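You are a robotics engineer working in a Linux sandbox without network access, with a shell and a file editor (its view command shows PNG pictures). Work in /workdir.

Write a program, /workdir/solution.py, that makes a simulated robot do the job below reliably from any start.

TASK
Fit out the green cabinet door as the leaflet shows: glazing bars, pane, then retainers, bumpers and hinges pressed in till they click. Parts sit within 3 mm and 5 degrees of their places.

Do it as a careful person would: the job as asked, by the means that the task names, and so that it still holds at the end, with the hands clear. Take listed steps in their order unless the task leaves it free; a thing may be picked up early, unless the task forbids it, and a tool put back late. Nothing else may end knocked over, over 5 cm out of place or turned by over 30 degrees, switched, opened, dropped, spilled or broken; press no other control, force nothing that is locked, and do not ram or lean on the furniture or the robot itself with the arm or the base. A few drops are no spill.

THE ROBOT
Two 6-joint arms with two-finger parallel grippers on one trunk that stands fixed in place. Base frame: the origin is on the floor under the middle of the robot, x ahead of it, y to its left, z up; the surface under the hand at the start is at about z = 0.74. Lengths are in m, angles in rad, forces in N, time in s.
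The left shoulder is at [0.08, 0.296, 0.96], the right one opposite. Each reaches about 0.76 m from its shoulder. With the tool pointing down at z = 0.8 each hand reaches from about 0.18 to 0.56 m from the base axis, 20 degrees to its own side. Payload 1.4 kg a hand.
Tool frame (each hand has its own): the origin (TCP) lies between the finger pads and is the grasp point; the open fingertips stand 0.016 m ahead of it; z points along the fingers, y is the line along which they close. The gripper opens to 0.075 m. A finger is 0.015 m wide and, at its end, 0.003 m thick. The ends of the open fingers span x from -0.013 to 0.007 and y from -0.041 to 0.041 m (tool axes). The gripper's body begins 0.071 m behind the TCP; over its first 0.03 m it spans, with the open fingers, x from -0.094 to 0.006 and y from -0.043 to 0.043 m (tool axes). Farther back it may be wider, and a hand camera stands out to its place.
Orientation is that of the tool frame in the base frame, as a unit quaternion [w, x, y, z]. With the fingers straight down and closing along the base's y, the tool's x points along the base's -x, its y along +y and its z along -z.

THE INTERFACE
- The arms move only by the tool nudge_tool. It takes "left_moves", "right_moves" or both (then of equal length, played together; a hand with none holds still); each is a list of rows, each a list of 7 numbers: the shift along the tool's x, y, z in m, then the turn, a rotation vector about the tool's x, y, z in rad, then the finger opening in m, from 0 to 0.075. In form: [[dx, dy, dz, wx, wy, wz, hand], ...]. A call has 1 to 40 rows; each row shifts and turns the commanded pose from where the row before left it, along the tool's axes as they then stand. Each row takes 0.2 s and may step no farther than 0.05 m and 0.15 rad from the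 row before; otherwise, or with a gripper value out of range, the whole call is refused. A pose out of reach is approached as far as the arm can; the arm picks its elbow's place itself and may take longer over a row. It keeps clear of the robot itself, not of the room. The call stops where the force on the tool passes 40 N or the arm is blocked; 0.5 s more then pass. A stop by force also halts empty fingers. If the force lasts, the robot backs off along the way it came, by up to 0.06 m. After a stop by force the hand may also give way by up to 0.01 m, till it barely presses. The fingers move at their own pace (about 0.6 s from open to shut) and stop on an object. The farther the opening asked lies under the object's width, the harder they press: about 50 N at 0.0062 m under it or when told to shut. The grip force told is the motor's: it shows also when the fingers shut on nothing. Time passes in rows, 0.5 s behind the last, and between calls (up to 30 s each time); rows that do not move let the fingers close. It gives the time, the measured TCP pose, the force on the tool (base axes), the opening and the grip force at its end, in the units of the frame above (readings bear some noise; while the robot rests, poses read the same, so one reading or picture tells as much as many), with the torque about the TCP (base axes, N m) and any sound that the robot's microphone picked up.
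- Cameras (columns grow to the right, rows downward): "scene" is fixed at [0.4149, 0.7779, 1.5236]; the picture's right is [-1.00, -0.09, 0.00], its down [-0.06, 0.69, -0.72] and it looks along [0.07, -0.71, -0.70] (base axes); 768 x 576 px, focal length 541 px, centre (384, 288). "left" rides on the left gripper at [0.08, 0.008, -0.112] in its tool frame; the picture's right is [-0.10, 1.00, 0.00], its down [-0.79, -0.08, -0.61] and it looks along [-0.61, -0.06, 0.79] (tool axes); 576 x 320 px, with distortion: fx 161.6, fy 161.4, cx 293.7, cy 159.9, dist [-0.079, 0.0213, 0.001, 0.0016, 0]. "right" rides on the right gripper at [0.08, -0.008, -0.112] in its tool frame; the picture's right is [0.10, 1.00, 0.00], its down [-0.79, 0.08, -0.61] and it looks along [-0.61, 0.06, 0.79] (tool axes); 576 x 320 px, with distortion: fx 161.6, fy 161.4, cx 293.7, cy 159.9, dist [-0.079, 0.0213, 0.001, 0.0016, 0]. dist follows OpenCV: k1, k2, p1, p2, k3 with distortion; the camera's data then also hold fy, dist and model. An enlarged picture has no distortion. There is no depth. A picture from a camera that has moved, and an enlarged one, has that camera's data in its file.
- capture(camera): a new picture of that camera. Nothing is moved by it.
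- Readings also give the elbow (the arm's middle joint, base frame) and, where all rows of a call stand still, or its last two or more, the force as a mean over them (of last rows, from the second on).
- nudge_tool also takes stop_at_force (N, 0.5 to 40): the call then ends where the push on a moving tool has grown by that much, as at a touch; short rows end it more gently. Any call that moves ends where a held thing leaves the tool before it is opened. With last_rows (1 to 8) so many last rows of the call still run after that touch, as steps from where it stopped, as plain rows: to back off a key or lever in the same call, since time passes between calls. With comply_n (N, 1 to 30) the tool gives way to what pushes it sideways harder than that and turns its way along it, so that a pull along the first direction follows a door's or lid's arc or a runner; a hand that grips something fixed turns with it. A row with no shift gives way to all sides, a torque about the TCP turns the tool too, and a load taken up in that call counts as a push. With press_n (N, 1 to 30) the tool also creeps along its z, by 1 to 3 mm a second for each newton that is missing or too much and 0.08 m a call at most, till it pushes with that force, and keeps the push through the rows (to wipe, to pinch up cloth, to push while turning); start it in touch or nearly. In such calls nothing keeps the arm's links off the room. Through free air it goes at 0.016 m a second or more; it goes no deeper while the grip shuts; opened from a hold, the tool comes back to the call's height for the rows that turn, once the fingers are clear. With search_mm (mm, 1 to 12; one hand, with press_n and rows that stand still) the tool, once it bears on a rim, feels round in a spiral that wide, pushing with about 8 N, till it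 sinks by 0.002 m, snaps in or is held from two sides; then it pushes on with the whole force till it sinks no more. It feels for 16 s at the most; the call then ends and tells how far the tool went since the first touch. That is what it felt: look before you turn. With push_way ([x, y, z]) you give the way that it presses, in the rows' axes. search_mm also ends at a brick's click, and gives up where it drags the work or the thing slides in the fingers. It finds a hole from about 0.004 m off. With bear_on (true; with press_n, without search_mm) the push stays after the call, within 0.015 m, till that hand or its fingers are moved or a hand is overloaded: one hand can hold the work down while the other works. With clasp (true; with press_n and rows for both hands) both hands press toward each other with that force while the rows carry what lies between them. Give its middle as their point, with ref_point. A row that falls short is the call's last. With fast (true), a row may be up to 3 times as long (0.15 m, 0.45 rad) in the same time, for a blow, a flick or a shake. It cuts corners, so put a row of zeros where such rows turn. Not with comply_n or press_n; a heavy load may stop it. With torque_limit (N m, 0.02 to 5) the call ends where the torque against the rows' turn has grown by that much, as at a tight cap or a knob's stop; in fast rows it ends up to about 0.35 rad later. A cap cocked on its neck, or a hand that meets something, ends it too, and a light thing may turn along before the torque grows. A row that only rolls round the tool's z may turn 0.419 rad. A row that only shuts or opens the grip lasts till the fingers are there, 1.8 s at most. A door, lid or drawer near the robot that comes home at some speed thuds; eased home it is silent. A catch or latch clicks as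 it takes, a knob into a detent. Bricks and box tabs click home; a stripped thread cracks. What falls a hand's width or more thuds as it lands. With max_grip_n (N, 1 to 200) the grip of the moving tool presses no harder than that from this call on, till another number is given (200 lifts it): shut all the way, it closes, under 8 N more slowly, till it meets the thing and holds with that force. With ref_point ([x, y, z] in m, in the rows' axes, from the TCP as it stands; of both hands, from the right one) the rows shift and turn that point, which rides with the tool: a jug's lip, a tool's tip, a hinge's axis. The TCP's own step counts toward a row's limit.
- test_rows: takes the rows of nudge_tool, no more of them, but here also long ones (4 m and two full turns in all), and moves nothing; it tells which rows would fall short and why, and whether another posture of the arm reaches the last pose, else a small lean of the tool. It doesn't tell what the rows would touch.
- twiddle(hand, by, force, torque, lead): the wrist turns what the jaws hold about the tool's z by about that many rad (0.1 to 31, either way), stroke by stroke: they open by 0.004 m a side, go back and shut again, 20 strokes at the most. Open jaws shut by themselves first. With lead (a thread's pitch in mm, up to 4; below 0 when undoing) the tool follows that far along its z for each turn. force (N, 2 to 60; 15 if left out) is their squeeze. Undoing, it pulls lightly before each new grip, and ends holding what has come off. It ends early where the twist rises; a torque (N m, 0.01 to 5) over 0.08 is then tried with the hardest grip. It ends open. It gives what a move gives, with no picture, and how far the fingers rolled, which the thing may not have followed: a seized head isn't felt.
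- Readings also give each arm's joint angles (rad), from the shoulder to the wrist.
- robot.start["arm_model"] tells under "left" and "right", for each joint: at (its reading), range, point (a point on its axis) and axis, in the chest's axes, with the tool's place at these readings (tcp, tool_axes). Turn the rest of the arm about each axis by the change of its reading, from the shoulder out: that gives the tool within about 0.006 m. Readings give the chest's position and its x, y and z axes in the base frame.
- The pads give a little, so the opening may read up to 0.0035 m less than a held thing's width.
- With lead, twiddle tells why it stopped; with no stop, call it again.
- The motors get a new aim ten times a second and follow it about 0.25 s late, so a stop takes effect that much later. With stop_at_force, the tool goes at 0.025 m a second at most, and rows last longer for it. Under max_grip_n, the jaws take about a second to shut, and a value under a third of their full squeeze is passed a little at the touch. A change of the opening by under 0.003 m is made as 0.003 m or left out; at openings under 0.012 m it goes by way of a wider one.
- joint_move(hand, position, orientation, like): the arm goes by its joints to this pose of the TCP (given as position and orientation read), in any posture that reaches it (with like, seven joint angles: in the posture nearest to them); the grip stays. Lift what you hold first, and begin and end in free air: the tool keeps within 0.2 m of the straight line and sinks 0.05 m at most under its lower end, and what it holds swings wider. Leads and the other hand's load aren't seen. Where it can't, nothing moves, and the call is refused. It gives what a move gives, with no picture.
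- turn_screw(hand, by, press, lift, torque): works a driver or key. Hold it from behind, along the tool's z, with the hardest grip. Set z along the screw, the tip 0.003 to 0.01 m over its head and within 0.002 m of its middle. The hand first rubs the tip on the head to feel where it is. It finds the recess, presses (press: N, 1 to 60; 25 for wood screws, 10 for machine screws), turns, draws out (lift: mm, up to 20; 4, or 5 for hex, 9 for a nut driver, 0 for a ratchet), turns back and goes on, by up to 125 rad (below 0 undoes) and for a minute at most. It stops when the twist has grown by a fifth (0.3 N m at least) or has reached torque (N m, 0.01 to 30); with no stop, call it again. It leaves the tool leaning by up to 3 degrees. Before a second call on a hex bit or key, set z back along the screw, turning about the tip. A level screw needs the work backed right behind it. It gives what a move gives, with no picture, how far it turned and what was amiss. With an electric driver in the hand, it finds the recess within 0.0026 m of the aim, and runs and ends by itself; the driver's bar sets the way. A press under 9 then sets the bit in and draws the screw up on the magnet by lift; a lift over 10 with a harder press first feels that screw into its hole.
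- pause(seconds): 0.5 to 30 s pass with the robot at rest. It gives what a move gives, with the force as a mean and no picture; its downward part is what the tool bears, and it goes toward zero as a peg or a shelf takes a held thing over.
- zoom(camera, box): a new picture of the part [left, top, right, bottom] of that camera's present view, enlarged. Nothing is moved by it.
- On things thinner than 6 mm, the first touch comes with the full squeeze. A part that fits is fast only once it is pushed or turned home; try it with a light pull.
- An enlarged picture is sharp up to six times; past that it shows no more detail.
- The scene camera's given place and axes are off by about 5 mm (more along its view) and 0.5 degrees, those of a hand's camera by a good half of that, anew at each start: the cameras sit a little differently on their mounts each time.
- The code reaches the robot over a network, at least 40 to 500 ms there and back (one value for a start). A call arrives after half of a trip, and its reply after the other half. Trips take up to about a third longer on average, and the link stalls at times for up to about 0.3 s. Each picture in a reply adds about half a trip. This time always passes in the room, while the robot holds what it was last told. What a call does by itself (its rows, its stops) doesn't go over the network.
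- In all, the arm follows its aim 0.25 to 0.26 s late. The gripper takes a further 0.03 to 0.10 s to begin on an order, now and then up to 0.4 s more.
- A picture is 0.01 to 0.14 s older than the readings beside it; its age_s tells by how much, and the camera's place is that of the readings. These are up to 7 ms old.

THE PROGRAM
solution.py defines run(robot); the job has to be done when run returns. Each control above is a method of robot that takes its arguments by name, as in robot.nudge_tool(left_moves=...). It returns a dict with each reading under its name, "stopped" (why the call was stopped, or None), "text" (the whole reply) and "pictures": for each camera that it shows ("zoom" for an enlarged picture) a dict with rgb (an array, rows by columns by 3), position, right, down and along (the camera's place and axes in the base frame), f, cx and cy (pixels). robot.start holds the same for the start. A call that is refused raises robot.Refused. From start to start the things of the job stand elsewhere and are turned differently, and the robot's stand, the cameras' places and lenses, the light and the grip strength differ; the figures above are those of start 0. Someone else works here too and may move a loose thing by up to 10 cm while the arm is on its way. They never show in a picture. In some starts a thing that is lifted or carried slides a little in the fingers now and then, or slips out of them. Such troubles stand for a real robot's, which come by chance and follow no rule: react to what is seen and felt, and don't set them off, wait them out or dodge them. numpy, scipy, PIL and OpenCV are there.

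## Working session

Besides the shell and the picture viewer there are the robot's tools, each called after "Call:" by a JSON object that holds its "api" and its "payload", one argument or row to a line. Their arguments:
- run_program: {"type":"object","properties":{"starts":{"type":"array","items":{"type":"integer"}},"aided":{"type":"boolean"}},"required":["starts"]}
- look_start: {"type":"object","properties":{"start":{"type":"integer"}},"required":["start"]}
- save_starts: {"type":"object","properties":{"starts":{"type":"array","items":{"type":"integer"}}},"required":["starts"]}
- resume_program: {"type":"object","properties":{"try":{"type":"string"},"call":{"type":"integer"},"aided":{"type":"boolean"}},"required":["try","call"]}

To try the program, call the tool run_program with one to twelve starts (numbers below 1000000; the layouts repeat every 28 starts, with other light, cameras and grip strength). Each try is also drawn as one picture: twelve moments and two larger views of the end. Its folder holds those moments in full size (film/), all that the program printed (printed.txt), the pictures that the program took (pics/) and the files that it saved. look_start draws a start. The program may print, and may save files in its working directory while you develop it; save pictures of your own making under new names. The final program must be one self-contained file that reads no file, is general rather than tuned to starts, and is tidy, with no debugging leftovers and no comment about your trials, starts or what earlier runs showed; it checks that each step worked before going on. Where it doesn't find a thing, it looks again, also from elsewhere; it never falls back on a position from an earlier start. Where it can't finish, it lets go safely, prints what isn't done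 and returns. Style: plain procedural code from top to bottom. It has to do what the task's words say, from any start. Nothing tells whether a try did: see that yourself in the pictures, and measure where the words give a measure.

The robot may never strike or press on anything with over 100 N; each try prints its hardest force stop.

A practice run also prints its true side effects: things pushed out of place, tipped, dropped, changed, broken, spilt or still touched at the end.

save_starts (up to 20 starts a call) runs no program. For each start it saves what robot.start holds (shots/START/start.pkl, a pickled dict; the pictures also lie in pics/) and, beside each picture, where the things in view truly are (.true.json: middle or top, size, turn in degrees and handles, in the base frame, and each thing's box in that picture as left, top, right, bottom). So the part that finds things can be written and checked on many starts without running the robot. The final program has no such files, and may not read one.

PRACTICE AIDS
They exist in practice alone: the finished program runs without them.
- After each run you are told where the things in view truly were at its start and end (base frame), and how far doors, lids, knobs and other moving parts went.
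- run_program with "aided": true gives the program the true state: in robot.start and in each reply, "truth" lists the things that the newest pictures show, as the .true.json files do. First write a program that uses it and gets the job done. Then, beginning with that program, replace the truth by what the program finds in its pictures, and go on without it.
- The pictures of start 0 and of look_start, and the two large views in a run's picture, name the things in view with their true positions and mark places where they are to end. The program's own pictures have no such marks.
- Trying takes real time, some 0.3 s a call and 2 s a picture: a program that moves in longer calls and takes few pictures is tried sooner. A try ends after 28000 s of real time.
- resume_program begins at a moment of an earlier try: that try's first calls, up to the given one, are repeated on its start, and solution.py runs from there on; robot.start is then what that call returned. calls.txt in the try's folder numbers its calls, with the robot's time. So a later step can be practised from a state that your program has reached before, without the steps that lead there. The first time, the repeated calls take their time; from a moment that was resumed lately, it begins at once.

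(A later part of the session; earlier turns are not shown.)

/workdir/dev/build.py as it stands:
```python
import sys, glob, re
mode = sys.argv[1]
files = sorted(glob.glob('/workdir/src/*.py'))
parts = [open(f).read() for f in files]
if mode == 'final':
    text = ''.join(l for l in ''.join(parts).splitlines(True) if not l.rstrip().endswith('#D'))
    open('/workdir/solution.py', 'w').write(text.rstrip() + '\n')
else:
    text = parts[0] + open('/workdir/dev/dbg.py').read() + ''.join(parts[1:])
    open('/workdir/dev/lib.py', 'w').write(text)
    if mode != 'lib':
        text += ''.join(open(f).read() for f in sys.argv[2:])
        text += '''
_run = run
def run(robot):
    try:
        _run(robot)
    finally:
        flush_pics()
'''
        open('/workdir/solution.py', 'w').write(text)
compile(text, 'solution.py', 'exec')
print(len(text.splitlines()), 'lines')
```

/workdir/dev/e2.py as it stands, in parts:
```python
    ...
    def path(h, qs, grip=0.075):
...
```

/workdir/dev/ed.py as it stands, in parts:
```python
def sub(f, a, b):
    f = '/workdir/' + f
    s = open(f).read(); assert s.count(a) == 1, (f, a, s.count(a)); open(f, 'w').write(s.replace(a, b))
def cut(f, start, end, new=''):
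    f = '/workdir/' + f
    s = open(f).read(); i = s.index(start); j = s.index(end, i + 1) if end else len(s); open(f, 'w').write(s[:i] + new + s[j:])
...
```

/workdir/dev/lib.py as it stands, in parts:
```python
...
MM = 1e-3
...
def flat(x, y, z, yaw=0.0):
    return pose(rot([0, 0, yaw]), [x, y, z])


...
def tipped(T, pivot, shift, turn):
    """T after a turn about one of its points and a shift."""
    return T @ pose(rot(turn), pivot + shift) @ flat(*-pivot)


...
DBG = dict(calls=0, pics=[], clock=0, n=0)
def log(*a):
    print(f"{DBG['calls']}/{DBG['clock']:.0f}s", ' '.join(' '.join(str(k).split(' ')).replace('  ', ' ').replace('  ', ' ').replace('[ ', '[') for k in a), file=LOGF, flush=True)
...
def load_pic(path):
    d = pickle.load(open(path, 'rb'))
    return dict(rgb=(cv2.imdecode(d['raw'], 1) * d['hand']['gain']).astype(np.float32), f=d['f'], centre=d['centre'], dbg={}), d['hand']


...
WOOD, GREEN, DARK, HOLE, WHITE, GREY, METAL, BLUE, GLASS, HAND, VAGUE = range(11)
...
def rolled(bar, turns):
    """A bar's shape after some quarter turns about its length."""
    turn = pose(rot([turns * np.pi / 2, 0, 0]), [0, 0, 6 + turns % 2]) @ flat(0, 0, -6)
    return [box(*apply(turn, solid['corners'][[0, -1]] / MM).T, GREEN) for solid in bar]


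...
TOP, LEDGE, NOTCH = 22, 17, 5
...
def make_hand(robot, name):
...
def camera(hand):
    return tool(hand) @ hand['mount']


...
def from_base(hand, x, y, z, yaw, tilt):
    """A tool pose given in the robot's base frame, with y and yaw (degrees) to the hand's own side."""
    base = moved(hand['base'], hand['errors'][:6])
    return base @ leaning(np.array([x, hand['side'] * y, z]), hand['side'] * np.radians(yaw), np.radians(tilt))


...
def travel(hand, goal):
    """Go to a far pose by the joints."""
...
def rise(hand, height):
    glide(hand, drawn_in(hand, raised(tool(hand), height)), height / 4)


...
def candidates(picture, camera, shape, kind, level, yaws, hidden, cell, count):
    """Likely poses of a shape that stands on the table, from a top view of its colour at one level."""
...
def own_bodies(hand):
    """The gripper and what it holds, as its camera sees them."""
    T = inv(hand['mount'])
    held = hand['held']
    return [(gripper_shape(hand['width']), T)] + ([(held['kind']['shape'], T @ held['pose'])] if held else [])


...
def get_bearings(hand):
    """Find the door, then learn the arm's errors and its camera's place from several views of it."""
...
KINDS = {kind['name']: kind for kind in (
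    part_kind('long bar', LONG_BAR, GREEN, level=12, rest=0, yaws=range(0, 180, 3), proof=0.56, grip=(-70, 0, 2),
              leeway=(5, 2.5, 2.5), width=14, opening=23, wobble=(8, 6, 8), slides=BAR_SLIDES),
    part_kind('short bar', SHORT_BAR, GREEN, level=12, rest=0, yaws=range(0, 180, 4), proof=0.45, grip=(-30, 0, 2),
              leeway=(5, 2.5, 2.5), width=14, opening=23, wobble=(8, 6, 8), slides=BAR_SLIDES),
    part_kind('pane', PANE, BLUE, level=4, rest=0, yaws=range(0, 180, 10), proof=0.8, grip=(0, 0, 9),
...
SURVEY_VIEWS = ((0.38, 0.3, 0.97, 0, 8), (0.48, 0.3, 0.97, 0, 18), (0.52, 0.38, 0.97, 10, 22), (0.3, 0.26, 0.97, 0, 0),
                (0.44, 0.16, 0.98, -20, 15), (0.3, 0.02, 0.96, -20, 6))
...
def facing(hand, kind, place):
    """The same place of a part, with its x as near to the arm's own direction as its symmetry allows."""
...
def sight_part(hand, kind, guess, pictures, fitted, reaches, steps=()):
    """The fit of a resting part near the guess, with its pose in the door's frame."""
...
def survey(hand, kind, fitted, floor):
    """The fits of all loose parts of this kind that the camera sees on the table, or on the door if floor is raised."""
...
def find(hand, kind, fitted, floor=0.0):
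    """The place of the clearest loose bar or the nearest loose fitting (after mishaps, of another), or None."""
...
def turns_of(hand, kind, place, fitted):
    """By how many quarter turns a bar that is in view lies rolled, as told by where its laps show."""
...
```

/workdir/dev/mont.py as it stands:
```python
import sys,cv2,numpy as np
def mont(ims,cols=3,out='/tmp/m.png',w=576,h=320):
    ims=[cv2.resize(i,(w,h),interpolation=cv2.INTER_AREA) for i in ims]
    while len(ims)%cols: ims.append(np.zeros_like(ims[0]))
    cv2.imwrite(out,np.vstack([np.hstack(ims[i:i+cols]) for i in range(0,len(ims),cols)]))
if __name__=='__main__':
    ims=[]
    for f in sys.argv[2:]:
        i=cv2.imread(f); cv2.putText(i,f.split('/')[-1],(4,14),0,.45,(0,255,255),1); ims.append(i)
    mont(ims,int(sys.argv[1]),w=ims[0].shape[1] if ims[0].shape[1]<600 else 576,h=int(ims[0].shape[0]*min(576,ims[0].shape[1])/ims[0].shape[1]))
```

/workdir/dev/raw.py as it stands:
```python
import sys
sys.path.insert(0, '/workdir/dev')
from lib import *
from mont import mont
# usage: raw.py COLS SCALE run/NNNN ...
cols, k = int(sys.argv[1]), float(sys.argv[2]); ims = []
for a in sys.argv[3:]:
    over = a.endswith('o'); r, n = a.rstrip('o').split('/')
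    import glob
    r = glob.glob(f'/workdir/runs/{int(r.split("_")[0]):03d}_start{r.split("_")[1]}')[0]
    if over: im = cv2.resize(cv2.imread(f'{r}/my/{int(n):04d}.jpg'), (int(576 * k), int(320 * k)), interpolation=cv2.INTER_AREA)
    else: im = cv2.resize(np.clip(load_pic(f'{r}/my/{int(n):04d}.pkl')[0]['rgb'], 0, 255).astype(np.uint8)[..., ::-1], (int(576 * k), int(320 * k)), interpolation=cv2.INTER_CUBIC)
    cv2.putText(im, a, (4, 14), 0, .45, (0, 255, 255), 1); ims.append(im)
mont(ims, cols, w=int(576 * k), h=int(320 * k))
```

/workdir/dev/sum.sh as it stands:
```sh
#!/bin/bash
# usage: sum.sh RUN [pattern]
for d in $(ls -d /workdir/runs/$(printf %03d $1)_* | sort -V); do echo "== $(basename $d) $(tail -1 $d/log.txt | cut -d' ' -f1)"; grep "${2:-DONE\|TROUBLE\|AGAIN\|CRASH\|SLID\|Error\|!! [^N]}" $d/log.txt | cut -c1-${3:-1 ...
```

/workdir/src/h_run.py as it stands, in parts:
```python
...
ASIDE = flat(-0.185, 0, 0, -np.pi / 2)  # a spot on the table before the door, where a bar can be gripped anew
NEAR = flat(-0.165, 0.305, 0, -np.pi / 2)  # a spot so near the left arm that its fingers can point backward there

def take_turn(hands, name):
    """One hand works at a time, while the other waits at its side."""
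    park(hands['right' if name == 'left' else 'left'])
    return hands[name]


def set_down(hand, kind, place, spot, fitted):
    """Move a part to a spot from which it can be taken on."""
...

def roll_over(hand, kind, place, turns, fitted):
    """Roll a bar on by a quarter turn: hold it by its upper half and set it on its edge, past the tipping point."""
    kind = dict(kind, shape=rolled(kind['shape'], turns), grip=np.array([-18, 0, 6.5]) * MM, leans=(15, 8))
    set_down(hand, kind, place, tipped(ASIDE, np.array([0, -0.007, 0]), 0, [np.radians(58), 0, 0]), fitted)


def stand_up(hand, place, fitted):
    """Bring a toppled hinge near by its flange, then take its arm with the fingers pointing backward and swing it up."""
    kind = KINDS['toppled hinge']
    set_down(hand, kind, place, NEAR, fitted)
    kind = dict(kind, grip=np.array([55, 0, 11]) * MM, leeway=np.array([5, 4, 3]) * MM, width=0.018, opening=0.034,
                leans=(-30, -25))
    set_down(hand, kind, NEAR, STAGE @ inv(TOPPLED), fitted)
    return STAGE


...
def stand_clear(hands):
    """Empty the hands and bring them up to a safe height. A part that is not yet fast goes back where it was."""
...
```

Call:
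{"api": "run_program", "payload": {
  "starts": [102,59],
  "aided": true
}}

```text
start 102: the program ran to its end; ended at 59 s after 52 calls; force stops 0; side effects: none; picture: runs/043_start102/film.png
truly, at the start (base frame, m): long glazing bar middle [0.48, 0.181, 0.746], turned 4.0 degrees; short glazing bar middle [0.465, 0.231, 0.746], turned -94.0 degrees; short glazing bar middle [0.439, 0.272, 0.746], turned -87.0 degrees; clear pane middle [0.596, -0.376, 0.757], turned 21.0 degrees; glass retainer middle [0.426, 0.412, 0.758], turned -104.0 degrees; glass retainer middle [0.476, 0.4, 0.758], turned -104.0 degrees; glass retainer middle [0.527, 0.388, 0.758], turned -104.0 degrees; glass retainer middle [0.414, 0.366, 0.758], turned -104.0 degrees; stem bumper middle [0.465, 0.354, 0.757], turned -104.0 degrees; stem bumper middle [0.515, 0.341, 0.757], turned -104.0 degrees; cup hinge middle [0.61, 0.252, 0.78], turned -86.0 degrees; cup hinge middle [0.689, 0.256, 0.78], turned -100.0 degrees; green door frame middle [0.535, -0.05, 0.751], turned -90.0 degrees; fittings block middle [0.471, 0.377, 0.748], turned -104.0 degrees
truly, at the end (base frame, m): long glazing bar middle [0.48, 0.181, 0.746], turned 4.0 degrees; short glazing bar middle [0.465, 0.231, 0.746], turned -94.0 degrees; short glazing bar middle [0.439, 0.272, 0.746], turned -87.0 degrees; clear pane middle [0.596, -0.376, 0.757], turned 21.0 degrees; glass retainer middle [0.426, 0.412, 0.758], turned -104.0 degrees; glass retainer middle [0.476, 0.4, 0.758], turned -104.0 degrees; glass retainer middle [0.527, 0.388, 0.758], turned -104.0 degrees; glass retainer middle [0.414, 0.366, 0.758], turned -104.0 degrees; stem bumper middle [0.465, 0.354, 0.757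], turned -104.0 degrees; stem bumper middle [0.515, 0.341, 0.757], turned -104.0 degrees; cup hinge middle [0.61, 0.252, 0.78], turned -86.0 degrees; cup hinge middle [0.689, 0.256, 0.78], turned -100.0 degrees; green door frame middle [0.535, -0.05, 0.751], turned -90.0 degrees; fittings block middle [0.471, 0.377, 0.748], turned -104.0 degrees

start 59: the program ran to its end; ended at 41 s after 52 calls; force stops 0; side effects: none; picture: runs/043_start59/film.png
truly, at the start (base frame, m): long glazing bar middle [0.521, 0.196, 0.746], turned -2.0 degrees; short glazing bar middle [0.516, 0.153, 0.746], turned -90.0 degrees; short glazing bar middle [0.457, 0.291, 0.746], turned -85.0 degrees; clear pane middle [0.436, -0.38, 0.757], turned -5.0 degrees; glass retainer middle [0.39, 0.4, 0.758], turned -92.0 degrees; glass retainer middle [0.442, 0.398, 0.758], turned -92.0 degrees; glass retainer middle [0.494, 0.396, 0.758], turned -92.0 degrees; glass retainer middle [0.388, 0.352, 0.758], turned -92.0 degrees; stem bumper middle [0.44, 0.35, 0.757], turned -92.0 degrees; stem bumper middle [0.492, 0.348, 0.757], turned -92.0 degrees; cup hinge middle [0.711, 0.227, 0.78], turned -79.0 degrees; cup hinge middle [0.61, 0.361, 0.78], turned -91.0 degrees; fittings block middle [0.441, 0.374, 0.748], turned -92.0 degrees; green door frame middle [0.535, -0.05, 0.751], turned -90.0 degrees
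truly, at the end (base frame, m): long glazing bar middle [0.521, 0.196, 0.746], turned -2.0 degrees; short glazing bar middle [0.516, 0.153, 0.746], turned -90.0 degrees; short glazing bar middle [0.457, 0.291, 0.746], turned -85.0 degrees; clear pane middle [0.436, -0.38, 0.757], turned -5.0 degrees; glass retainer middle [0.39, 0.4, 0.758], turned -92.0 degrees; glass retainer middle [0.442, 0.398, 0.758], turned -92.0 degrees; glass retainer middle [0.494, 0.396, 0.758], turned -92.0 degrees; glass retainer middle [0.388, 0.352, 0.758], turned -92.0 degrees; stem bumper middle [0.44, 0.35, 0.757], turned -92.0 degrees; stem bumper middle [0.492, 0.348, 0.757], turned -92.0 degrees; cup hinge middle [0.711, 0.227, 0.78], turned -79.0 degrees; cup hinge middle [0.61, 0.361, 0.78], turned -91.0 degrees; green door frame middle [0.535, -0.05, 0.751], turned -90.0 degrees; fittings block middle [0.441, 0.374, 0.748], turned -92.0 degrees
```

```bash
cd /workdir && dev/sum.sh 43 "SCAN\|door in base" 260 | sed 's/errors.*door in base/door/; s/True/T/g; s/False/F/g'
```

```text
== 043_start59 52/36s
25/36s door [524.8 -47.4 733.2]
28/36s SCAN -0.185 -0.06 [(T, F), (T, F), (T, F)]
31/36s SCAN -0.185 0 [(T, F), (T, F), (T, F)]
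34/36s SCAN -0.185 0.06 [(T, F), (T, F), (T, F)]
37/36s SCAN -0.165 -0.06 [(T, F), (T, F), (T, F)]
40/36s SCAN -0.165 0 [(T, F), (T, F), (T, F)]
43/36s SCAN -0.165 0.06 [(T, F), (T, F), (T, F)]
46/36s SCAN -0.15 -0.06 [(T, F), (T, F), (T, F)]
49/36s SCAN -0.15 0 [(T, F), (T, F), (T, F)]
52/36s SCAN -0.15 0.06 [(T, F), (T, F), (T, F)]
== 043_start102 52/45s
25/45s door [529.7 -37.5 739.6]
28/45s SCAN -0.185 -0.06 [(T, F), (T, F), (T, F)]
31/45s SCAN -0.185 0 [(T, F), (T, F), (T, F)]
34/45s SCAN -0.185 0.06 [(T, F), (T, F), (T, F)]
37/45s SCAN -0.165 -0.06 [(T, F), (T, F), (T, F)]
40/45s SCAN -0.165 0 [(T, F), (T, F), (T, F)]
43/45s SCAN -0.165 0.06 [(T, F), (T, F), (T, F)]
46/45s SCAN -0.15 -0.06 [(T, F), (T, F), (T, F)]
49/45s SCAN -0.15 0 [(T, F), (T, F), (T, F)]
52/45s SCAN -0.15 0.06 [(T, F), (T, F), (T, F)]
```

View /workdir/start0/pics/000_scene.png

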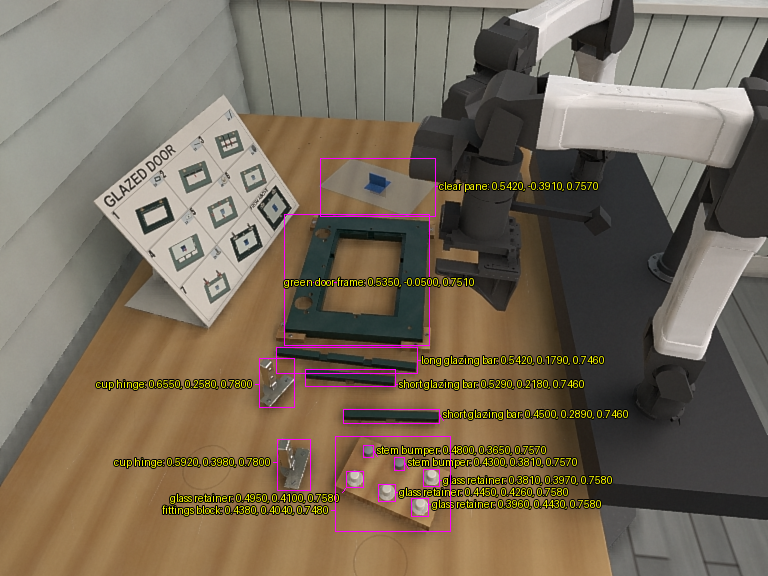

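```bash
cd /workdir/dev && cat > /tmp/ed3.py <<'EOF'
from ed import *
sub(H, '''NEAR = flat(''', '''RAIL = flat(-0.092, 0, TOP * MM, -np.pi / 2)  # a spot on the near rail, high enough for the hand to roll a bar there
NEAR = flat(''')
cut(H, 'def roll_over', 'def stand_up', '''def roll_over(hand, kind, place, turns, fitted):
    """Roll a bar on by a quarter turn: hold it by its upper half and set it on its edge, past the tipping point."""
    kind = dict(kind, grip=np.array([-18, 0, 6.5]) * MM, leans=(15, 8))
    on_edge = tipped(RAIL, np.array([0, -0.007, 0]), 0, [np.radians(58), 0, 0])
    set_down(hand, dict(kind, shape=rolled(kind['shape'], turns)), place, on_edge, fitted)
    rise(hand, 0.06)
    kind = dict(kind, shape=rolled(kind['shape'], turns + 1), opening=0.032, proof=0)
    set_down(hand, kind, RAIL @ flat(0, -0.013, 0), ASIDE, fitted)


''')
EOF
PYTHONPATH=. python3 /tmp/ed3.py; cat ed.py; cd .. && sed -n '/^def roll_over/,/^def fetch/p' src/h_run.py
cat > dev/e23.py <<'EOF'
def run(robot):
    hands = DBG['hands'] = {name: make_hand(robot, name) for name in ('left', 'right')}
    fitted = []
    hand = take_turn(hands, 'left')
    get_bearings(hand)
    part = 'short bar' if int(abs(robot.start['left_position'][0]) * 1e4) % 2 else 'long bar'
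    kind = KINDS[part]
    try:
        place = find(hand, kind, fitted)
        for turns in range(4):
            turns_of(hand, kind, place, fitted)
            roll_over(hand, kind, place, turns, fitted)
            stand_clear(hands)
            for view in SURVEY_VIEWS:
                travel(hand, from_base(hand, *view))
                found = [f for f in survey(hand, kind, fitted, 0) if np.linalg.norm((f['pose'] - ASIDE)[:2, 3]) < 0.03]
                if found:
                    log('VIEW', view)
                    break
            place = facing(hand, kind, found[0]['pose'])
        turns_of(hand, kind, place, fitted)
    except Exception as t:
        log('CRASH', __import__('traceback').format_exc()[-400:])
EOF
python3 dev/build.py dev dev/e23.py
```

```text
def sub(f, a, b):
    f = '/workdir/' + f
    s = open(f).read(); assert s.count(a) == 1, (f, a, s.count(a)); open(f, 'w').write(s.replace(a, b))
def cut(f, start, end, new=''):
    f = '/workdir/' + f
    s = open(f).read(); i = s.index(start); j = s.index(end, i + 1) if end else len(s); open(f, 'w').write(s[:i] + new + s[j:])
B,C,D,E,F,G,H=['src/%s.py'%n for n in ('b_shapes','c_arm','d_see','e_look','f_pick','g_fit','h_run')]
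def roll_over(hand, kind, place, turns, fitted):
    """Roll a bar on by a quarter turn: hold it by its upper half and set it on its edge, past the tipping point."""
    kind = dict(kind, grip=np.array([-18, 0, 6.5]) * MM, leans=(15, 8))
    on_edge = tipped(RAIL, np.array([0, -0.007, 0]), 0, [np.radians(58), 0, 0])
    set_down(hand, dict(kind, shape=rolled(kind['shape'], turns)), place, on_edge, fitted)
    rise(hand, 0.06)
    kind = dict(kind, shape=rolled(kind['shape'], turns + 1), opening=0.032, proof=0)
    set_down(hand, kind, RAIL @ flat(0, -0.013, 0), ASIDE, fitted)


def stand_up(hand, place, fitted):
    """Bring a toppled hinge near by its flange, then take its arm with the fingers pointing backward and swing it up."""
    kind = KINDS['toppled hinge']
    set_down(hand, kind, place, NEAR, fitted)
    kind = dict(kind, grip=np.array([55, 0, 11]) * MM, leeway=np.array([5, 4, 3]) * MM, width=0.018, opening=0.034,
                leans=(-30, -25))
    set_down(hand, kind, NEAR, STAGE @ inv(TOPPLED), fitted)
    return STAGE


def fetch(hand, kind, target, fitted):
1632 lines
```

Call:
{"api": "run_program", "payload": {
  "starts": [102,59],
  "aided": true
}}

```text
start 102: the program ran to its end; ended at 194 s after 109 calls; force stops 0; side effects: none; picture: runs/044_start102/film.png
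truly, at the start (base frame, m): long glazing bar middle [0.48, 0.181, 0.746], turned 4.0 degrees; short glazing bar middle [0.465, 0.231, 0.746], turned -94.0 degrees; short glazing bar middle [0.439, 0.272, 0.746], turned -87.0 degrees; clear pane middle [0.596, -0.376, 0.757], turned 21.0 degrees; glass retainer middle [0.426, 0.412, 0.758], turned -104.0 degrees; glass retainer middle [0.476, 0.4, 0.758], turned -104.0 degrees; glass retainer middle [0.527, 0.388, 0.758], turned -104.0 degrees; glass retainer middle [0.414, 0.366, 0.758], turned -104.0 degrees; stem bumper middle [0.465, 0.354, 0.757], turned -104.0 degrees; stem bumper middle [0.515, 0.341, 0.757], turned -104.0 degrees; cup hinge middle [0.61, 0.252, 0.78], turned -86.0 degrees; cup hinge middle [0.689, 0.256, 0.78], turned -100.0 degrees; green door frame middle [0.535, -0.05, 0.751], turned -90.0 degrees; fittings block middle [0.471, 0.377, 0.748], turned -104.0 degrees
truly, at the end (base frame, m): long glazing bar middle [0.352, -0.049, 0.746], turned -90.0 degrees; short glazing bar middle [0.465, 0.231, 0.746], turned -94.0 degrees; short glazing bar middle [0.439, 0.272, 0.746], turned -87.0 degrees; clear pane middle [0.596, -0.376, 0.757], turned 21.0 degrees; glass retainer middle [0.426, 0.412, 0.758], turned -104.0 degrees; glass retainer middle [0.476, 0.4, 0.758], turned -104.0 degrees; glass retainer middle [0.527, 0.388, 0.758], turned -104.0 degrees; glass retainer middle [0.414, 0.366, 0.758], turned -104.0 degrees; stem bumper middle [0.465, 0.354, 0.757], turned -104.0 degrees; stem bumper middle [0.515, 0.341, 0.757], turned -104.0 degrees; cup hinge middle [0.61, 0.252, 0.78], turned -86.0 degrees; cup hinge middle [0.689, 0.256, 0.78], turned -100.0 degrees; green door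 frame middle [0.535, -0.05, 0.751], turned -90.0 degrees; fittings block middle [0.471, 0.377, 0.748], turned -104.0 degrees

start 59: the program ran to its end; ended at 157 s after 109 calls; force stops 0; side effects: none; picture: runs/044_start59/film.png
truly, at the start (base frame, m): long glazing bar middle [0.521, 0.196, 0.746], turned -2.0 degrees; short glazing bar middle [0.516, 0.153, 0.746], turned -90.0 degrees; short glazing bar middle [0.457, 0.291, 0.746], turned -85.0 degrees; clear pane middle [0.436, -0.38, 0.757], turned -5.0 degrees; glass retainer middle [0.39, 0.4, 0.758], turned -92.0 degrees; glass retainer middle [0.442, 0.398, 0.758], turned -92.0 degrees; glass retainer middle [0.494, 0.396, 0.758], turned -92.0 degrees; glass retainer middle [0.388, 0.352, 0.758], turned -92.0 degrees; stem bumper middle [0.44, 0.35, 0.757], turned -92.0 degrees; stem bumper middle [0.492, 0.348, 0.757], turned -92.0 degrees; cup hinge middle [0.711, 0.227, 0.78], turned -79.0 degrees; cup hinge middle [0.61, 0.361, 0.78], turned -91.0 degrees; fittings block middle [0.441, 0.374, 0.748], turned -92.0 degrees; green door frame middle [0.535, -0.05, 0.751], turned -90.0 degrees
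truly, at the end (base frame, m): long glazing bar middle [0.521, 0.196, 0.746], turned -2.0 degrees; short glazing bar middle [0.352, -0.05, 0.747], turned -180.0 degrees; short glazing bar middle [0.457, 0.291, 0.746], turned -85.0 degrees; clear pane middle [0.436, -0.38, 0.757], turned -5.0 degrees; glass retainer middle [0.39, 0.4, 0.758], turned -92.0 degrees; glass retainer middle [0.442, 0.398, 0.758], turned -92.0 degrees; glass retainer middle [0.494, 0.396, 0.758], turned -92.0 degrees; glass retainer middle [0.388, 0.352, 0.758], turned -92.0 degrees; stem bumper middle [0.44, 0.35, 0.757], turned -92.0 degrees; stem bumper middle [0.492, 0.348, 0.757], turned -92.0 degrees; cup hinge middle [0.711, 0.227, 0.78], turned -79.0 degrees; cup hinge middle [0.61, 0.361, 0.78], turned -91.0 degrees; green door frame middle [0.535, -0.05, 0.751], turned -90.0 degrees; fittings block middle [0.441, 0.374, 0.748], turned -92.0 degrees
```

```bash
cd /workdir && for s in 102 59; do sed -n '/TURNS/,$p' runs/044_start$s/log.txt | grep -v " door \| travel" | cut -c1-170; echo; done
```

```text
28/50s TURNS long bar [302. 45. 170. -42.] 28 -55 231 6 y4 t0
29/50s PICK left long bar [-59.9 234.8 -1.2] yaw 4 tilt 15
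34/60s  part 0.99 303 [-57. 232. -3.6] [2.7 -3. -2.4 -0.9 -1.6 1.3] 0.94
36/63s  part 1.0 352 [-57.4 231.5 -3.6] [-0.5 -0.4 -0. 0. -1.9 1.6] 0.95
37/66s  grasp miss [-0. 0.2 -1.1]
38/67s  width 0.0129 51.7 [-10. -0.2 25.4]
41/71s  held 0.89 166 [-0.2 -0.1 0.3 2. 1.3 -1.2] slid 0.89 166 [-0.2 -0.1 0.3 2. 1.3 -1.2]
41/71s  up [-59.3 231.6 100.2] 1 truth -58 231 101 y4 t1
45/82s  held 0.97 104 [-0. -0.2 -0. -0.4 -0. -4.8] slid 0.97 104 [-0. -0.2 -0. -0.4 -0. -4.8]
45/82s  at [-0.7 7.1 3.8 -3. -6.2 -12.5] truth -101 2 41 y-91 t58 est [-99.8 0.8 39.2] 58
48/90s  set [0.9 -1. 0.4 -0.7 -4.6 0.8] [0.2, 1.5, -1.2]
54/98s STAGED [-95.3 -0. 27.9] -91 2 28 y-90 t0
56/101s PICK left long bar [-105. -0. 22.] yaw -90 tilt 15
62/112s  part 0.41 12 [-93.7 2.8 21.4] [-2.8 11.3 -0.6 0. 0.3 26.6] 0.3
65/115s  part 0.41 14 [-93.7 3. 21.1] [-0.2 0.1 -0.4 -0. 0.3 -2.4] 0.27
66/119s  grasp miss [2. 2.6 1.8]
70/122s  part 0.57 17 [-92. 2.6 20.7] [0.5 1.7 -0.4 0. 0.3 -31.8] 0.36
73/130s  grasp miss [-0.1 -0.9 0.4]
74/131s  width 0.0132 52.2 [-9.6 0.9 26.9]
77/135s  held 0.68 48 [0.4 -0.9 0.2 -0.1 -1.7 -6.8] slid 0.78 59 [0.6 -1. 1.5 -0. -4.4 -3.9]
77/135s  up [-94.2 3.6 122.4] 1 truth -93 3 125 y-90 t1
80/143s  hover [-1. -7.1 7.8 -15.6 0.2 -1.5]
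82/143s  held 0.51 93 [1.1 -1. 0.3 -0.3 0.8 -0.8] slid 0.78 150 [-6.2 0.3 2.9 -1. 113. -10.6]
82/143s  at [-5. -3. 6.6 -5.4 18.8 4.3] truth -186 4 19 y-90 t1 est [-187.9 4.9 12.6] 1
85/152s  set [-1.9 -2.4 -5.5 -5.3 4.3 -1. ] [0.7, -0.7, -2.3]
90/157s STAGED [-185. 0. 0.] -183 1 6 y-90 t0
94/166s  part 0.59 159 [-97.3 325.5 -0.4] [-1. -0.4 -0.4 -0.4 -0. -2.3] 0.03
94/166s  part 0.64 163 [-55.1 327.6 -0.4] [1.2 -0.4 -0.4 -0.3 -0. -3.2] 0.4
102/182s  part 0.99 204 [-183.4 3.4 -0.8] [-0.5 -0.2 -0.8 -0.2 -1. -0.4] 0.93
102/182s  part 0.84 172 [-183.4 31.1 0.1] [1.2 -0.2 0.1 0.1 -0. -0.6] 0.0
102/182s  part 0.81 169 [-183.4 58.5 0.1] [2.6 -0.2 0.1 0.4 -0. -0.4] 0.0
102/182s  part 0.82 160 [-183.5 -17.3 -0. ] [4.8 -0.2 -0. 0.2 0. -0.2] 0.0
102/182s  part 0.87 162 [-183.4 86.  0.2] [4.1 -0.2 0.2 -0.1 0.5 0.5] 0.49
102/182s  part 0.83 132 [-183.5 -44.1 -0.1] [4. -0.1 -0.1 0.1 0.1 -0.8] 0.0
102/182s VIEW (0.44, 0.16, 0.98, -20, 15)
103/182s  part 1.0 345 [-183.5 4.9 1. ] [-1.5 -0.1 1.9 -0.7 5.4 -0.6] 0.97
103/182s  part 0.45 160 [-182.5 3.9 -2.3] [-0.5 0.9 -1.4 0. 2.3 0.3] 0.36
103/182s  part 0.99 303 [-183.5 3.4 2.6] [-0. -0. 3.5 -0.1 0.4 -0.2] 0.07
103/182s  part 0.43 161 [-182.5 3.9 -2.3] [-0.5 0.9 -1.5 -0.9 2.1 0.3] 0.3
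103/182s TURNS long bar [344. -39. 300. -54.] 103 -183 1 6 y-90 t0
104/182s PICK left long bar [-183.4 3.4 -0.8] yaw -90 tilt 15
109/194s  part 0.69 208 [-183.9 4.2 3.4] [-0.9 -0.5 4.3 -0.3 -0.2 0.8] 0.37
109/194s CRASH , line 1189, in pick
 grasp = take_hold(hand, kind, place, target, fitted)
 File "solution.py", line 1165, in take_hold
 place = look_again(hand, kind, place, tilt, 0.055 if kind['name'] == 'hinge' else 0.035, fitted)
 File "solution.py", line 1151, in look_again
 raise Trouble('the %s is no longer where it was' % kind['name'])
<run_path>.Trouble: the long bar is no longer where it was


28/40s TURNS short bar [263. 67. 205. 38.] 28 -19 203 6 y-90 t0
29/40s PICK left short bar [-20.6 204.7 -0.6] yaw 0 tilt 15
34/48s  part 0.97 285 [-19.8 203.5 0.4] [0.7 -1.1 0.9 -0.2 1.5 0.6] 0.72
36/50s  part 0.99 391 [-20. 203. 0.5] [-0.2 -0.5 0.2 -0.5 1.9 -2.6] 0.85
40/56s  grasp miss [2.4 -0.6 1.3]
41/57s  width 0.013 55.1 [-6.9 0.5 27.2]
44/60s  held 0.96 218 [0.2 -0.2 -0.1 -1.3 2.6 0.3] slid 0.96 218 [0.2 -0.2 -0.1 -1.3 2.6 0.3]
44/60s  up [-24.9 203.5 100.6] 1 truth -25 203 99 y-90 t2
48/70s  held 0.91 220 [0.5 -0.3 0. -1.2 0.6 -0.9] slid 0.91 220 [0.5 -0.3 0. -1.2 0.6 -0.9]
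48/70s  at [0.5 7.6 3.4 3.8 11.3 -8.2] truth -100 -1 39 y179 t58 est [-99.3 -0.5 39.3] 58
51/77s  set [2.1 0.7 0.4 7.3 -3.5 3.7] [0.8, -3.9, -2.0]
57/83s STAGED [-95.3 -0. 27.9] -106 -2 29 y-179 t90
59/85s PICK left short bar [-105. -0. 22.] yaw -90 tilt 15
63/94s  hover [-0.1 -1.6 9.3 -10.6 -1.8 -2.1]
65/94s  part 0.52 32 [-106.1 -1.4 22. ] [1.4 -1.1 -0. -0.1 0.1 5.5] 0.44
66/96s  hover [-0.9 7.3 -10.8 9.1 -1. -3.9]
68/96s  part 0.61 46 [-106. -1.2 21.9] [-0.2 0.1 -0. -0.1 -0.2 5.4] 0.59
69/99s  grasp miss [-1.2 -1.6 -3.4]
73/102s  part 0.66 42 [-105.9 -1.4 21.8] [0.2 0.1 -0.2 -0.1 -0.2 -0.2] 0.63
77/109s  grasp miss [1.5 2.5 1.8]
78/110s  width 0.0105 55.1 [-7.8 -2.5 27.7]
81/113s  held 0.79 71 [0.8 0. 0.1 -0.1 0.6 11.6] slid 0.74 62 [0.5 0.4 1.6 -0.8 -3.5 8.9]
81/113s  up [-106.2 0.5 121.6] 1 truth -107 2 123 y172 t89
86/119s  held 0.88 153 [1. -0.1 -0.3 0.5 -0.2 14. ] slid 0.88 153 [1. -0.1 -0.3 0.5 -0.2 14. ]
86/119s  at [2.3 -0. 9.9 5.9 -0.3 -2.9] truth -184 -1 19 y-96 t90 est [-185.1 -2.3 15.9] 0
90/127s  set [2. 0.8 -0.2 5.2 -4.8 0.5] [4.0, -5.5, -0.7]
95/131s STAGED [-185. 0. 0.] -183 0 7 y-180 t90
99/139s  part 0.94 150 [-79.6 342.6 -0.1] [-0.6 -0.2 -0.1 0. 0.3 26.7] 0.56
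99/139s  part 0.83 146 [-65.7 248.8 -0.6] [-0.6 -2.1 -0.6 -0.5 -0. -27.3] 0.64
99/139s  part 0.74 118 [-43.3 248.2 -0.5] [-2.2 -0.6 -0.5 -0.4 -0.1 -25. ] 0.07
99/139s  part 0.75 122 [-102.9 340.4 0.2] [0.1 -0.5 0.2 -0. 0. 26.8] 0.01
99/139s  part 0.76 102 [-18.2 247.6 -0.4] [-3.2 -1.3 -0.4 -0.3 -0.1 -24.2] 0.09
99/139s  part 0.61 128 [-91.5 249.5 -0.6] [-0.5 -1.4 -0.6 -0.5 0. -28.3] 0.29
101/142s  part 0.81 201 [32.4 245.6 -0.8] [3. -1.9 -0.8 -1. -0. -25.8] 0.33
101/142s  part 0.78 215 [-8.3 246.6 -0.9] [0.3 -0.9 -0.9 -1.3 -0.1 -26.2] 0.15
101/142s  part 0.82 223 [-30.9 247.2 -0.8] [1.7 -2.3 -0.8 -1.4 0.1 -26.1] 0.45
101/142s  part 0.68 165 [50.1 245.1 -0.9] [3.3 0.6 -0.9 0.8 0. 43.1] 0.05
101/142s  part 0.86 198 [-57.4 248. -0.6] [1.2 -1.5 -0.6 -1.4 0.1 -25.5] 0.23
103/145s  part 0.9 243 [35.6 246. -0.7] [1.4 -2. -0.7 -1. -0.1 -28.7] 0.71
103/145s  part 0.77 227 [58.1 245.2 -0.9] [-2.1 -2.8 -0.9 -1. -0.1 -29.1] 0.17
103/145s  part 0.87 199 [11. 246.7 -0.6] [2.7 -1.3 -0.6 -0.9 0.2 -30.4] 0.61
103/145s  part 0.62 182 [83.4 244.5 -0.8] [0.8 1.5 -0.8 0.6 0.1 42.6] 0.19
105/149s  part 0.64 68 [-185.1 1.2 0.2] [-2.5 -1.6 0.2 0.4 0.1 37.9] 0.6
105/149s  part 0.5 70 [-185.2 24.4 0.3] [-5.4 -1.2 0.3 0.4 -0. -32.5] 0.19
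107/153s  part 0.96 147 [35.3 244.3 -0. ] [5.1 -0.5 -0. 0. -0.2 -30.8] 0.37
107/153s  part 0.97 175 [-45.2 246.7 -0.2] [-1.3 -0. -0.2 -0.1 0.1 -30.6] 0.01
107/153s  part 0.92 170 [-19.8 246. -0.4] [-2. -0.8 -0.4 -0. 0. -30.9] 0.01
107/153s  part 0.97 159 [-69.8 247.5 -0.1] [0. 0.7 -0.1 -0. 0.1 -30. ] 0.01
107/153s  part 0.91 152 [5.2 245.2 -0.4] [1.1 -2.4 -0.4 0. 0.1 39.1] 0.0
107/153s  part 0.57 78 [-182.9 -1.6 0. ] [-0.4 1. 0. 0.2 -0. -29.4] 0.53
109/157s  part 0.88 172 [-61.5 250.7 -0.7] [2.7 -2.2 -0.7 -0.8 0.3 36.2] 0.55
109/157s  part 0.94 152 [34.9 247.3 -0.4] [3.8 1. -0.4 0.5 0.2 -33. ] 0.56
109/157s  part 0.82 149 [1.4 248.6 -0.7] [0.4 2.3 -0.7 0.7 0.1 -33.5] 0.13
109/157s  part 0.81 148 [-34.3 249.9 -0.8] [1.5 -1.4 -0.8 -0.8 -0. 34.9] 0.26
109/157s  part 0.71 149 [-81.9 251.4 -0.6] [-0.9 -1.1 -0.6 -0.7 -0. 36.9] 0.11
109/157s  part 0.67 127 [-180.  1.  0.4] [0.6 -1. 0.4 -0.1 0.3 -30.2] 0.65
109/157s CRASH Traceback (most recent call last):
 File "solution.py", line 1622, in run
 place = facing(hand, kind, found[0]['pose'])
        ~~~~~^^^
IndexError: list index out of range
```

```bash
cd /workdir && sed -n 44,58p runs/044_start102/calls.txt | cut -c1-200; ls runs/044_start102/my | sed -n 1,200p | tr '\n' ' ' | cut -c1-900; python3 dev/raw.py 3 0.8 44_102/45 44_102/49 44_102/54 44_59/48 44_59/52 44_59/57
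```

```text
44 82.2 s zoom
45 82.8 s zoom
46 84.9 s nudge_tool
47 88.0 s nudge_tool
48 90.2 s nudge_tool
49 90.7 s zoom
50 92.0 s nudge_tool
51 93.5 s nudge_tool
52 96.0 s nudge_tool
53 98.2 s nudge_tool
54 98.6 s zoom
55 101.0 s nudge_tool
56 101.4 s test_rows
57 103.1 s nudge_tool
58 104.3 s joint_move
0003.jpg 0003.pkl 0005.jpg 0005.pkl 0007.jpg 0007.pkl 0009.jpg 0009.pkl 0011.jpg 0011.pkl 0012.jpg 0012.pkl 0013.jpg 0013.pkl 0015.jpg 0015.pkl 0016.jpg 0016.pkl 0018.jpg 0018.pkl 0019.jpg 0019.pkl 0021.jpg 0021.pkl 0022.jpg 0022.pkl 0024.jpg 0024.pkl 0025.jpg 0025.pkl 0027.jpg 0027.pkl 0028.jpg 0028.pkl 0028.turn 0034.jpg 0034.pkl 0036.jpg 0036.pkl 0041.jpg 0041.pkl 0044.jpg 0044.pkl 0045.jpg 0045.pkl 0049.jpg 0049.pkl 0054.jpg 0054.pkl 0061.jpg 0061.pkl 0062.jpg 0062.pkl 0064.jpg 0064.pkl 0065.jpg 0065.pkl 0069.jpg 0069.pkl 0070.jpg 0070.pkl 0077.jpg 0077.pkl 0081.jpg 0081.pkl 0082.jpg 0082.pkl 0086.jpg 0086.pkl 0090.jpg 0090.pkl 0094.jpg 0094.pkl 0096.jpg 0096.pkl 0098.jpg 0098.pkl 0100.jpg 0100.pkl 0102.jpg 0102.pkl 0103.jpg 0103.pkl 0103.turn 0109.jpg 0109.pkl 
```

View /tmp/m.png

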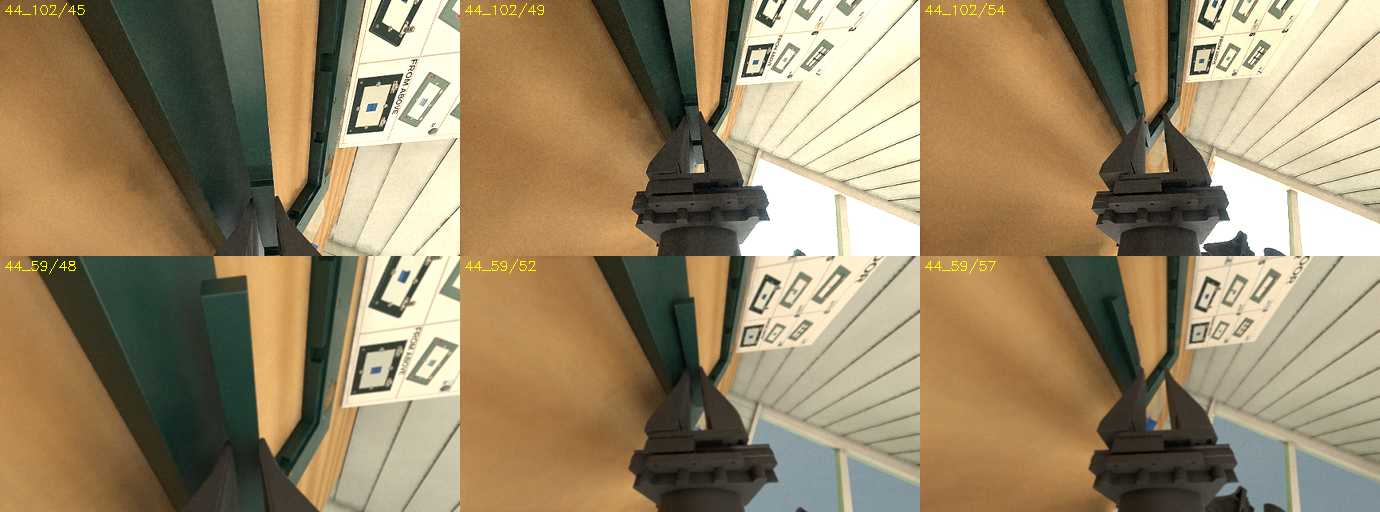

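```bash
cd /workdir && python3 dev/build.py lib >/dev/null && python3 dev/raw.py 2 1.0 44_59/105o 44_59/109o 44_102/102o 44_102/103o; cat > /tmp/t1.py <<'EOF'
import sys; sys.path.insert(0,'/workdir/dev')
from lib import *
for n in (103,105,107,109):
    pic,hand=load_pic('/workdir/runs/044_start59/my/%04d.pkl'%n)
    kind=KINDS['short bar']
    print(n,[(np.round(p[:2,3]*1e3).tolist(),round(float(s),2)) for p,s in candidates(pic,camera(hand),kind['shape'],GREEN,kind['level'],kind['yaws'],own_bodies(hand),0.002,6)])
    for k in range(4):
        f=sight_part(hand,dict(kind,shape=rolled(kind['shape'],k)),ASIDE,[pic],[],(8,5,3,2)); print('   ',k,round(f['share'],2),f['count'],round(f['weakest'],2),f['pose'][:3,3]*1e3)
EOF
python3 /tmp/t1.py
```

```text
103 [([34.0, 248.0], 0.7), ([60.0, 248.0], 0.68), ([8.0, 248.0], 0.56), ([84.0, 246.0], 0.54), ([-18.0, 248.0], 0.44), ([108.0, 244.0], 0.43)]
    0 0.0 0 0.0 [-185.    0.   -0.]
    1 0.0 0 0.0 [-185.    0.   -0.]
    2 0.0 0 0.0 [-185.    0.   -0.]
    3 0.0 0 0.0 [-185.    0.   -0.]
105 [([-187.0, 4.0], 0.55), ([-121.0, 100.0], 0.53), ([-187.0, 30.0], 0.5), ([-121.0, 74.0], 0.46), ([-121.0, -30.0], 0.45), ([-121.0, 28.0], 0.45)]
    0 0.66 72 0.62 [-185.     1.2    0. ]
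    1 0.98 121 0.93 [-186.1    1.6   -0.5]
    2 0.65 73 0.58 [-185.     1.1    0. ]
    3 0.88 109 0.6 [-186.1    1.2   -0.5]
107 [([30.0, 245.0], 0.72), ([-44.0, 247.0], 0.72), ([-18.0, 247.0], 0.71), ([-70.0, 247.0], 0.64), ([6.0, 243.0], 0.64), ([-182.0, -1.0], 0.61)]
    0 0.57 80 0.55 [-182.9   -1.6    0.1]
    1 0.94 153 0.92 [-181.8   -1.7   -1.2]
    2 0.55 87 0.52 [-183.    -1.5    0.1]
    3 0.84 139 0.49 [-181.9   -1.4   -0.7]
109 [([-59.0, 248.0], 0.78), ([31.0, 246.0], 0.74), ([1.0, 246.0], 0.73), ([-33.0, 248.0], 0.72), ([-83.0, 250.0], 0.69), ([-181.0, 0.0], 0.65)]
    0 0.68 129 0.66 [-180.     1.     0.5]
    1 0.98 193 0.86 [-181.     1.1   -0.6]
    2 0.7 124 0.63 [-179.7    0.7   -0.2]
    3 0.87 167 0.36 [-181.     1.    -0.7]
```

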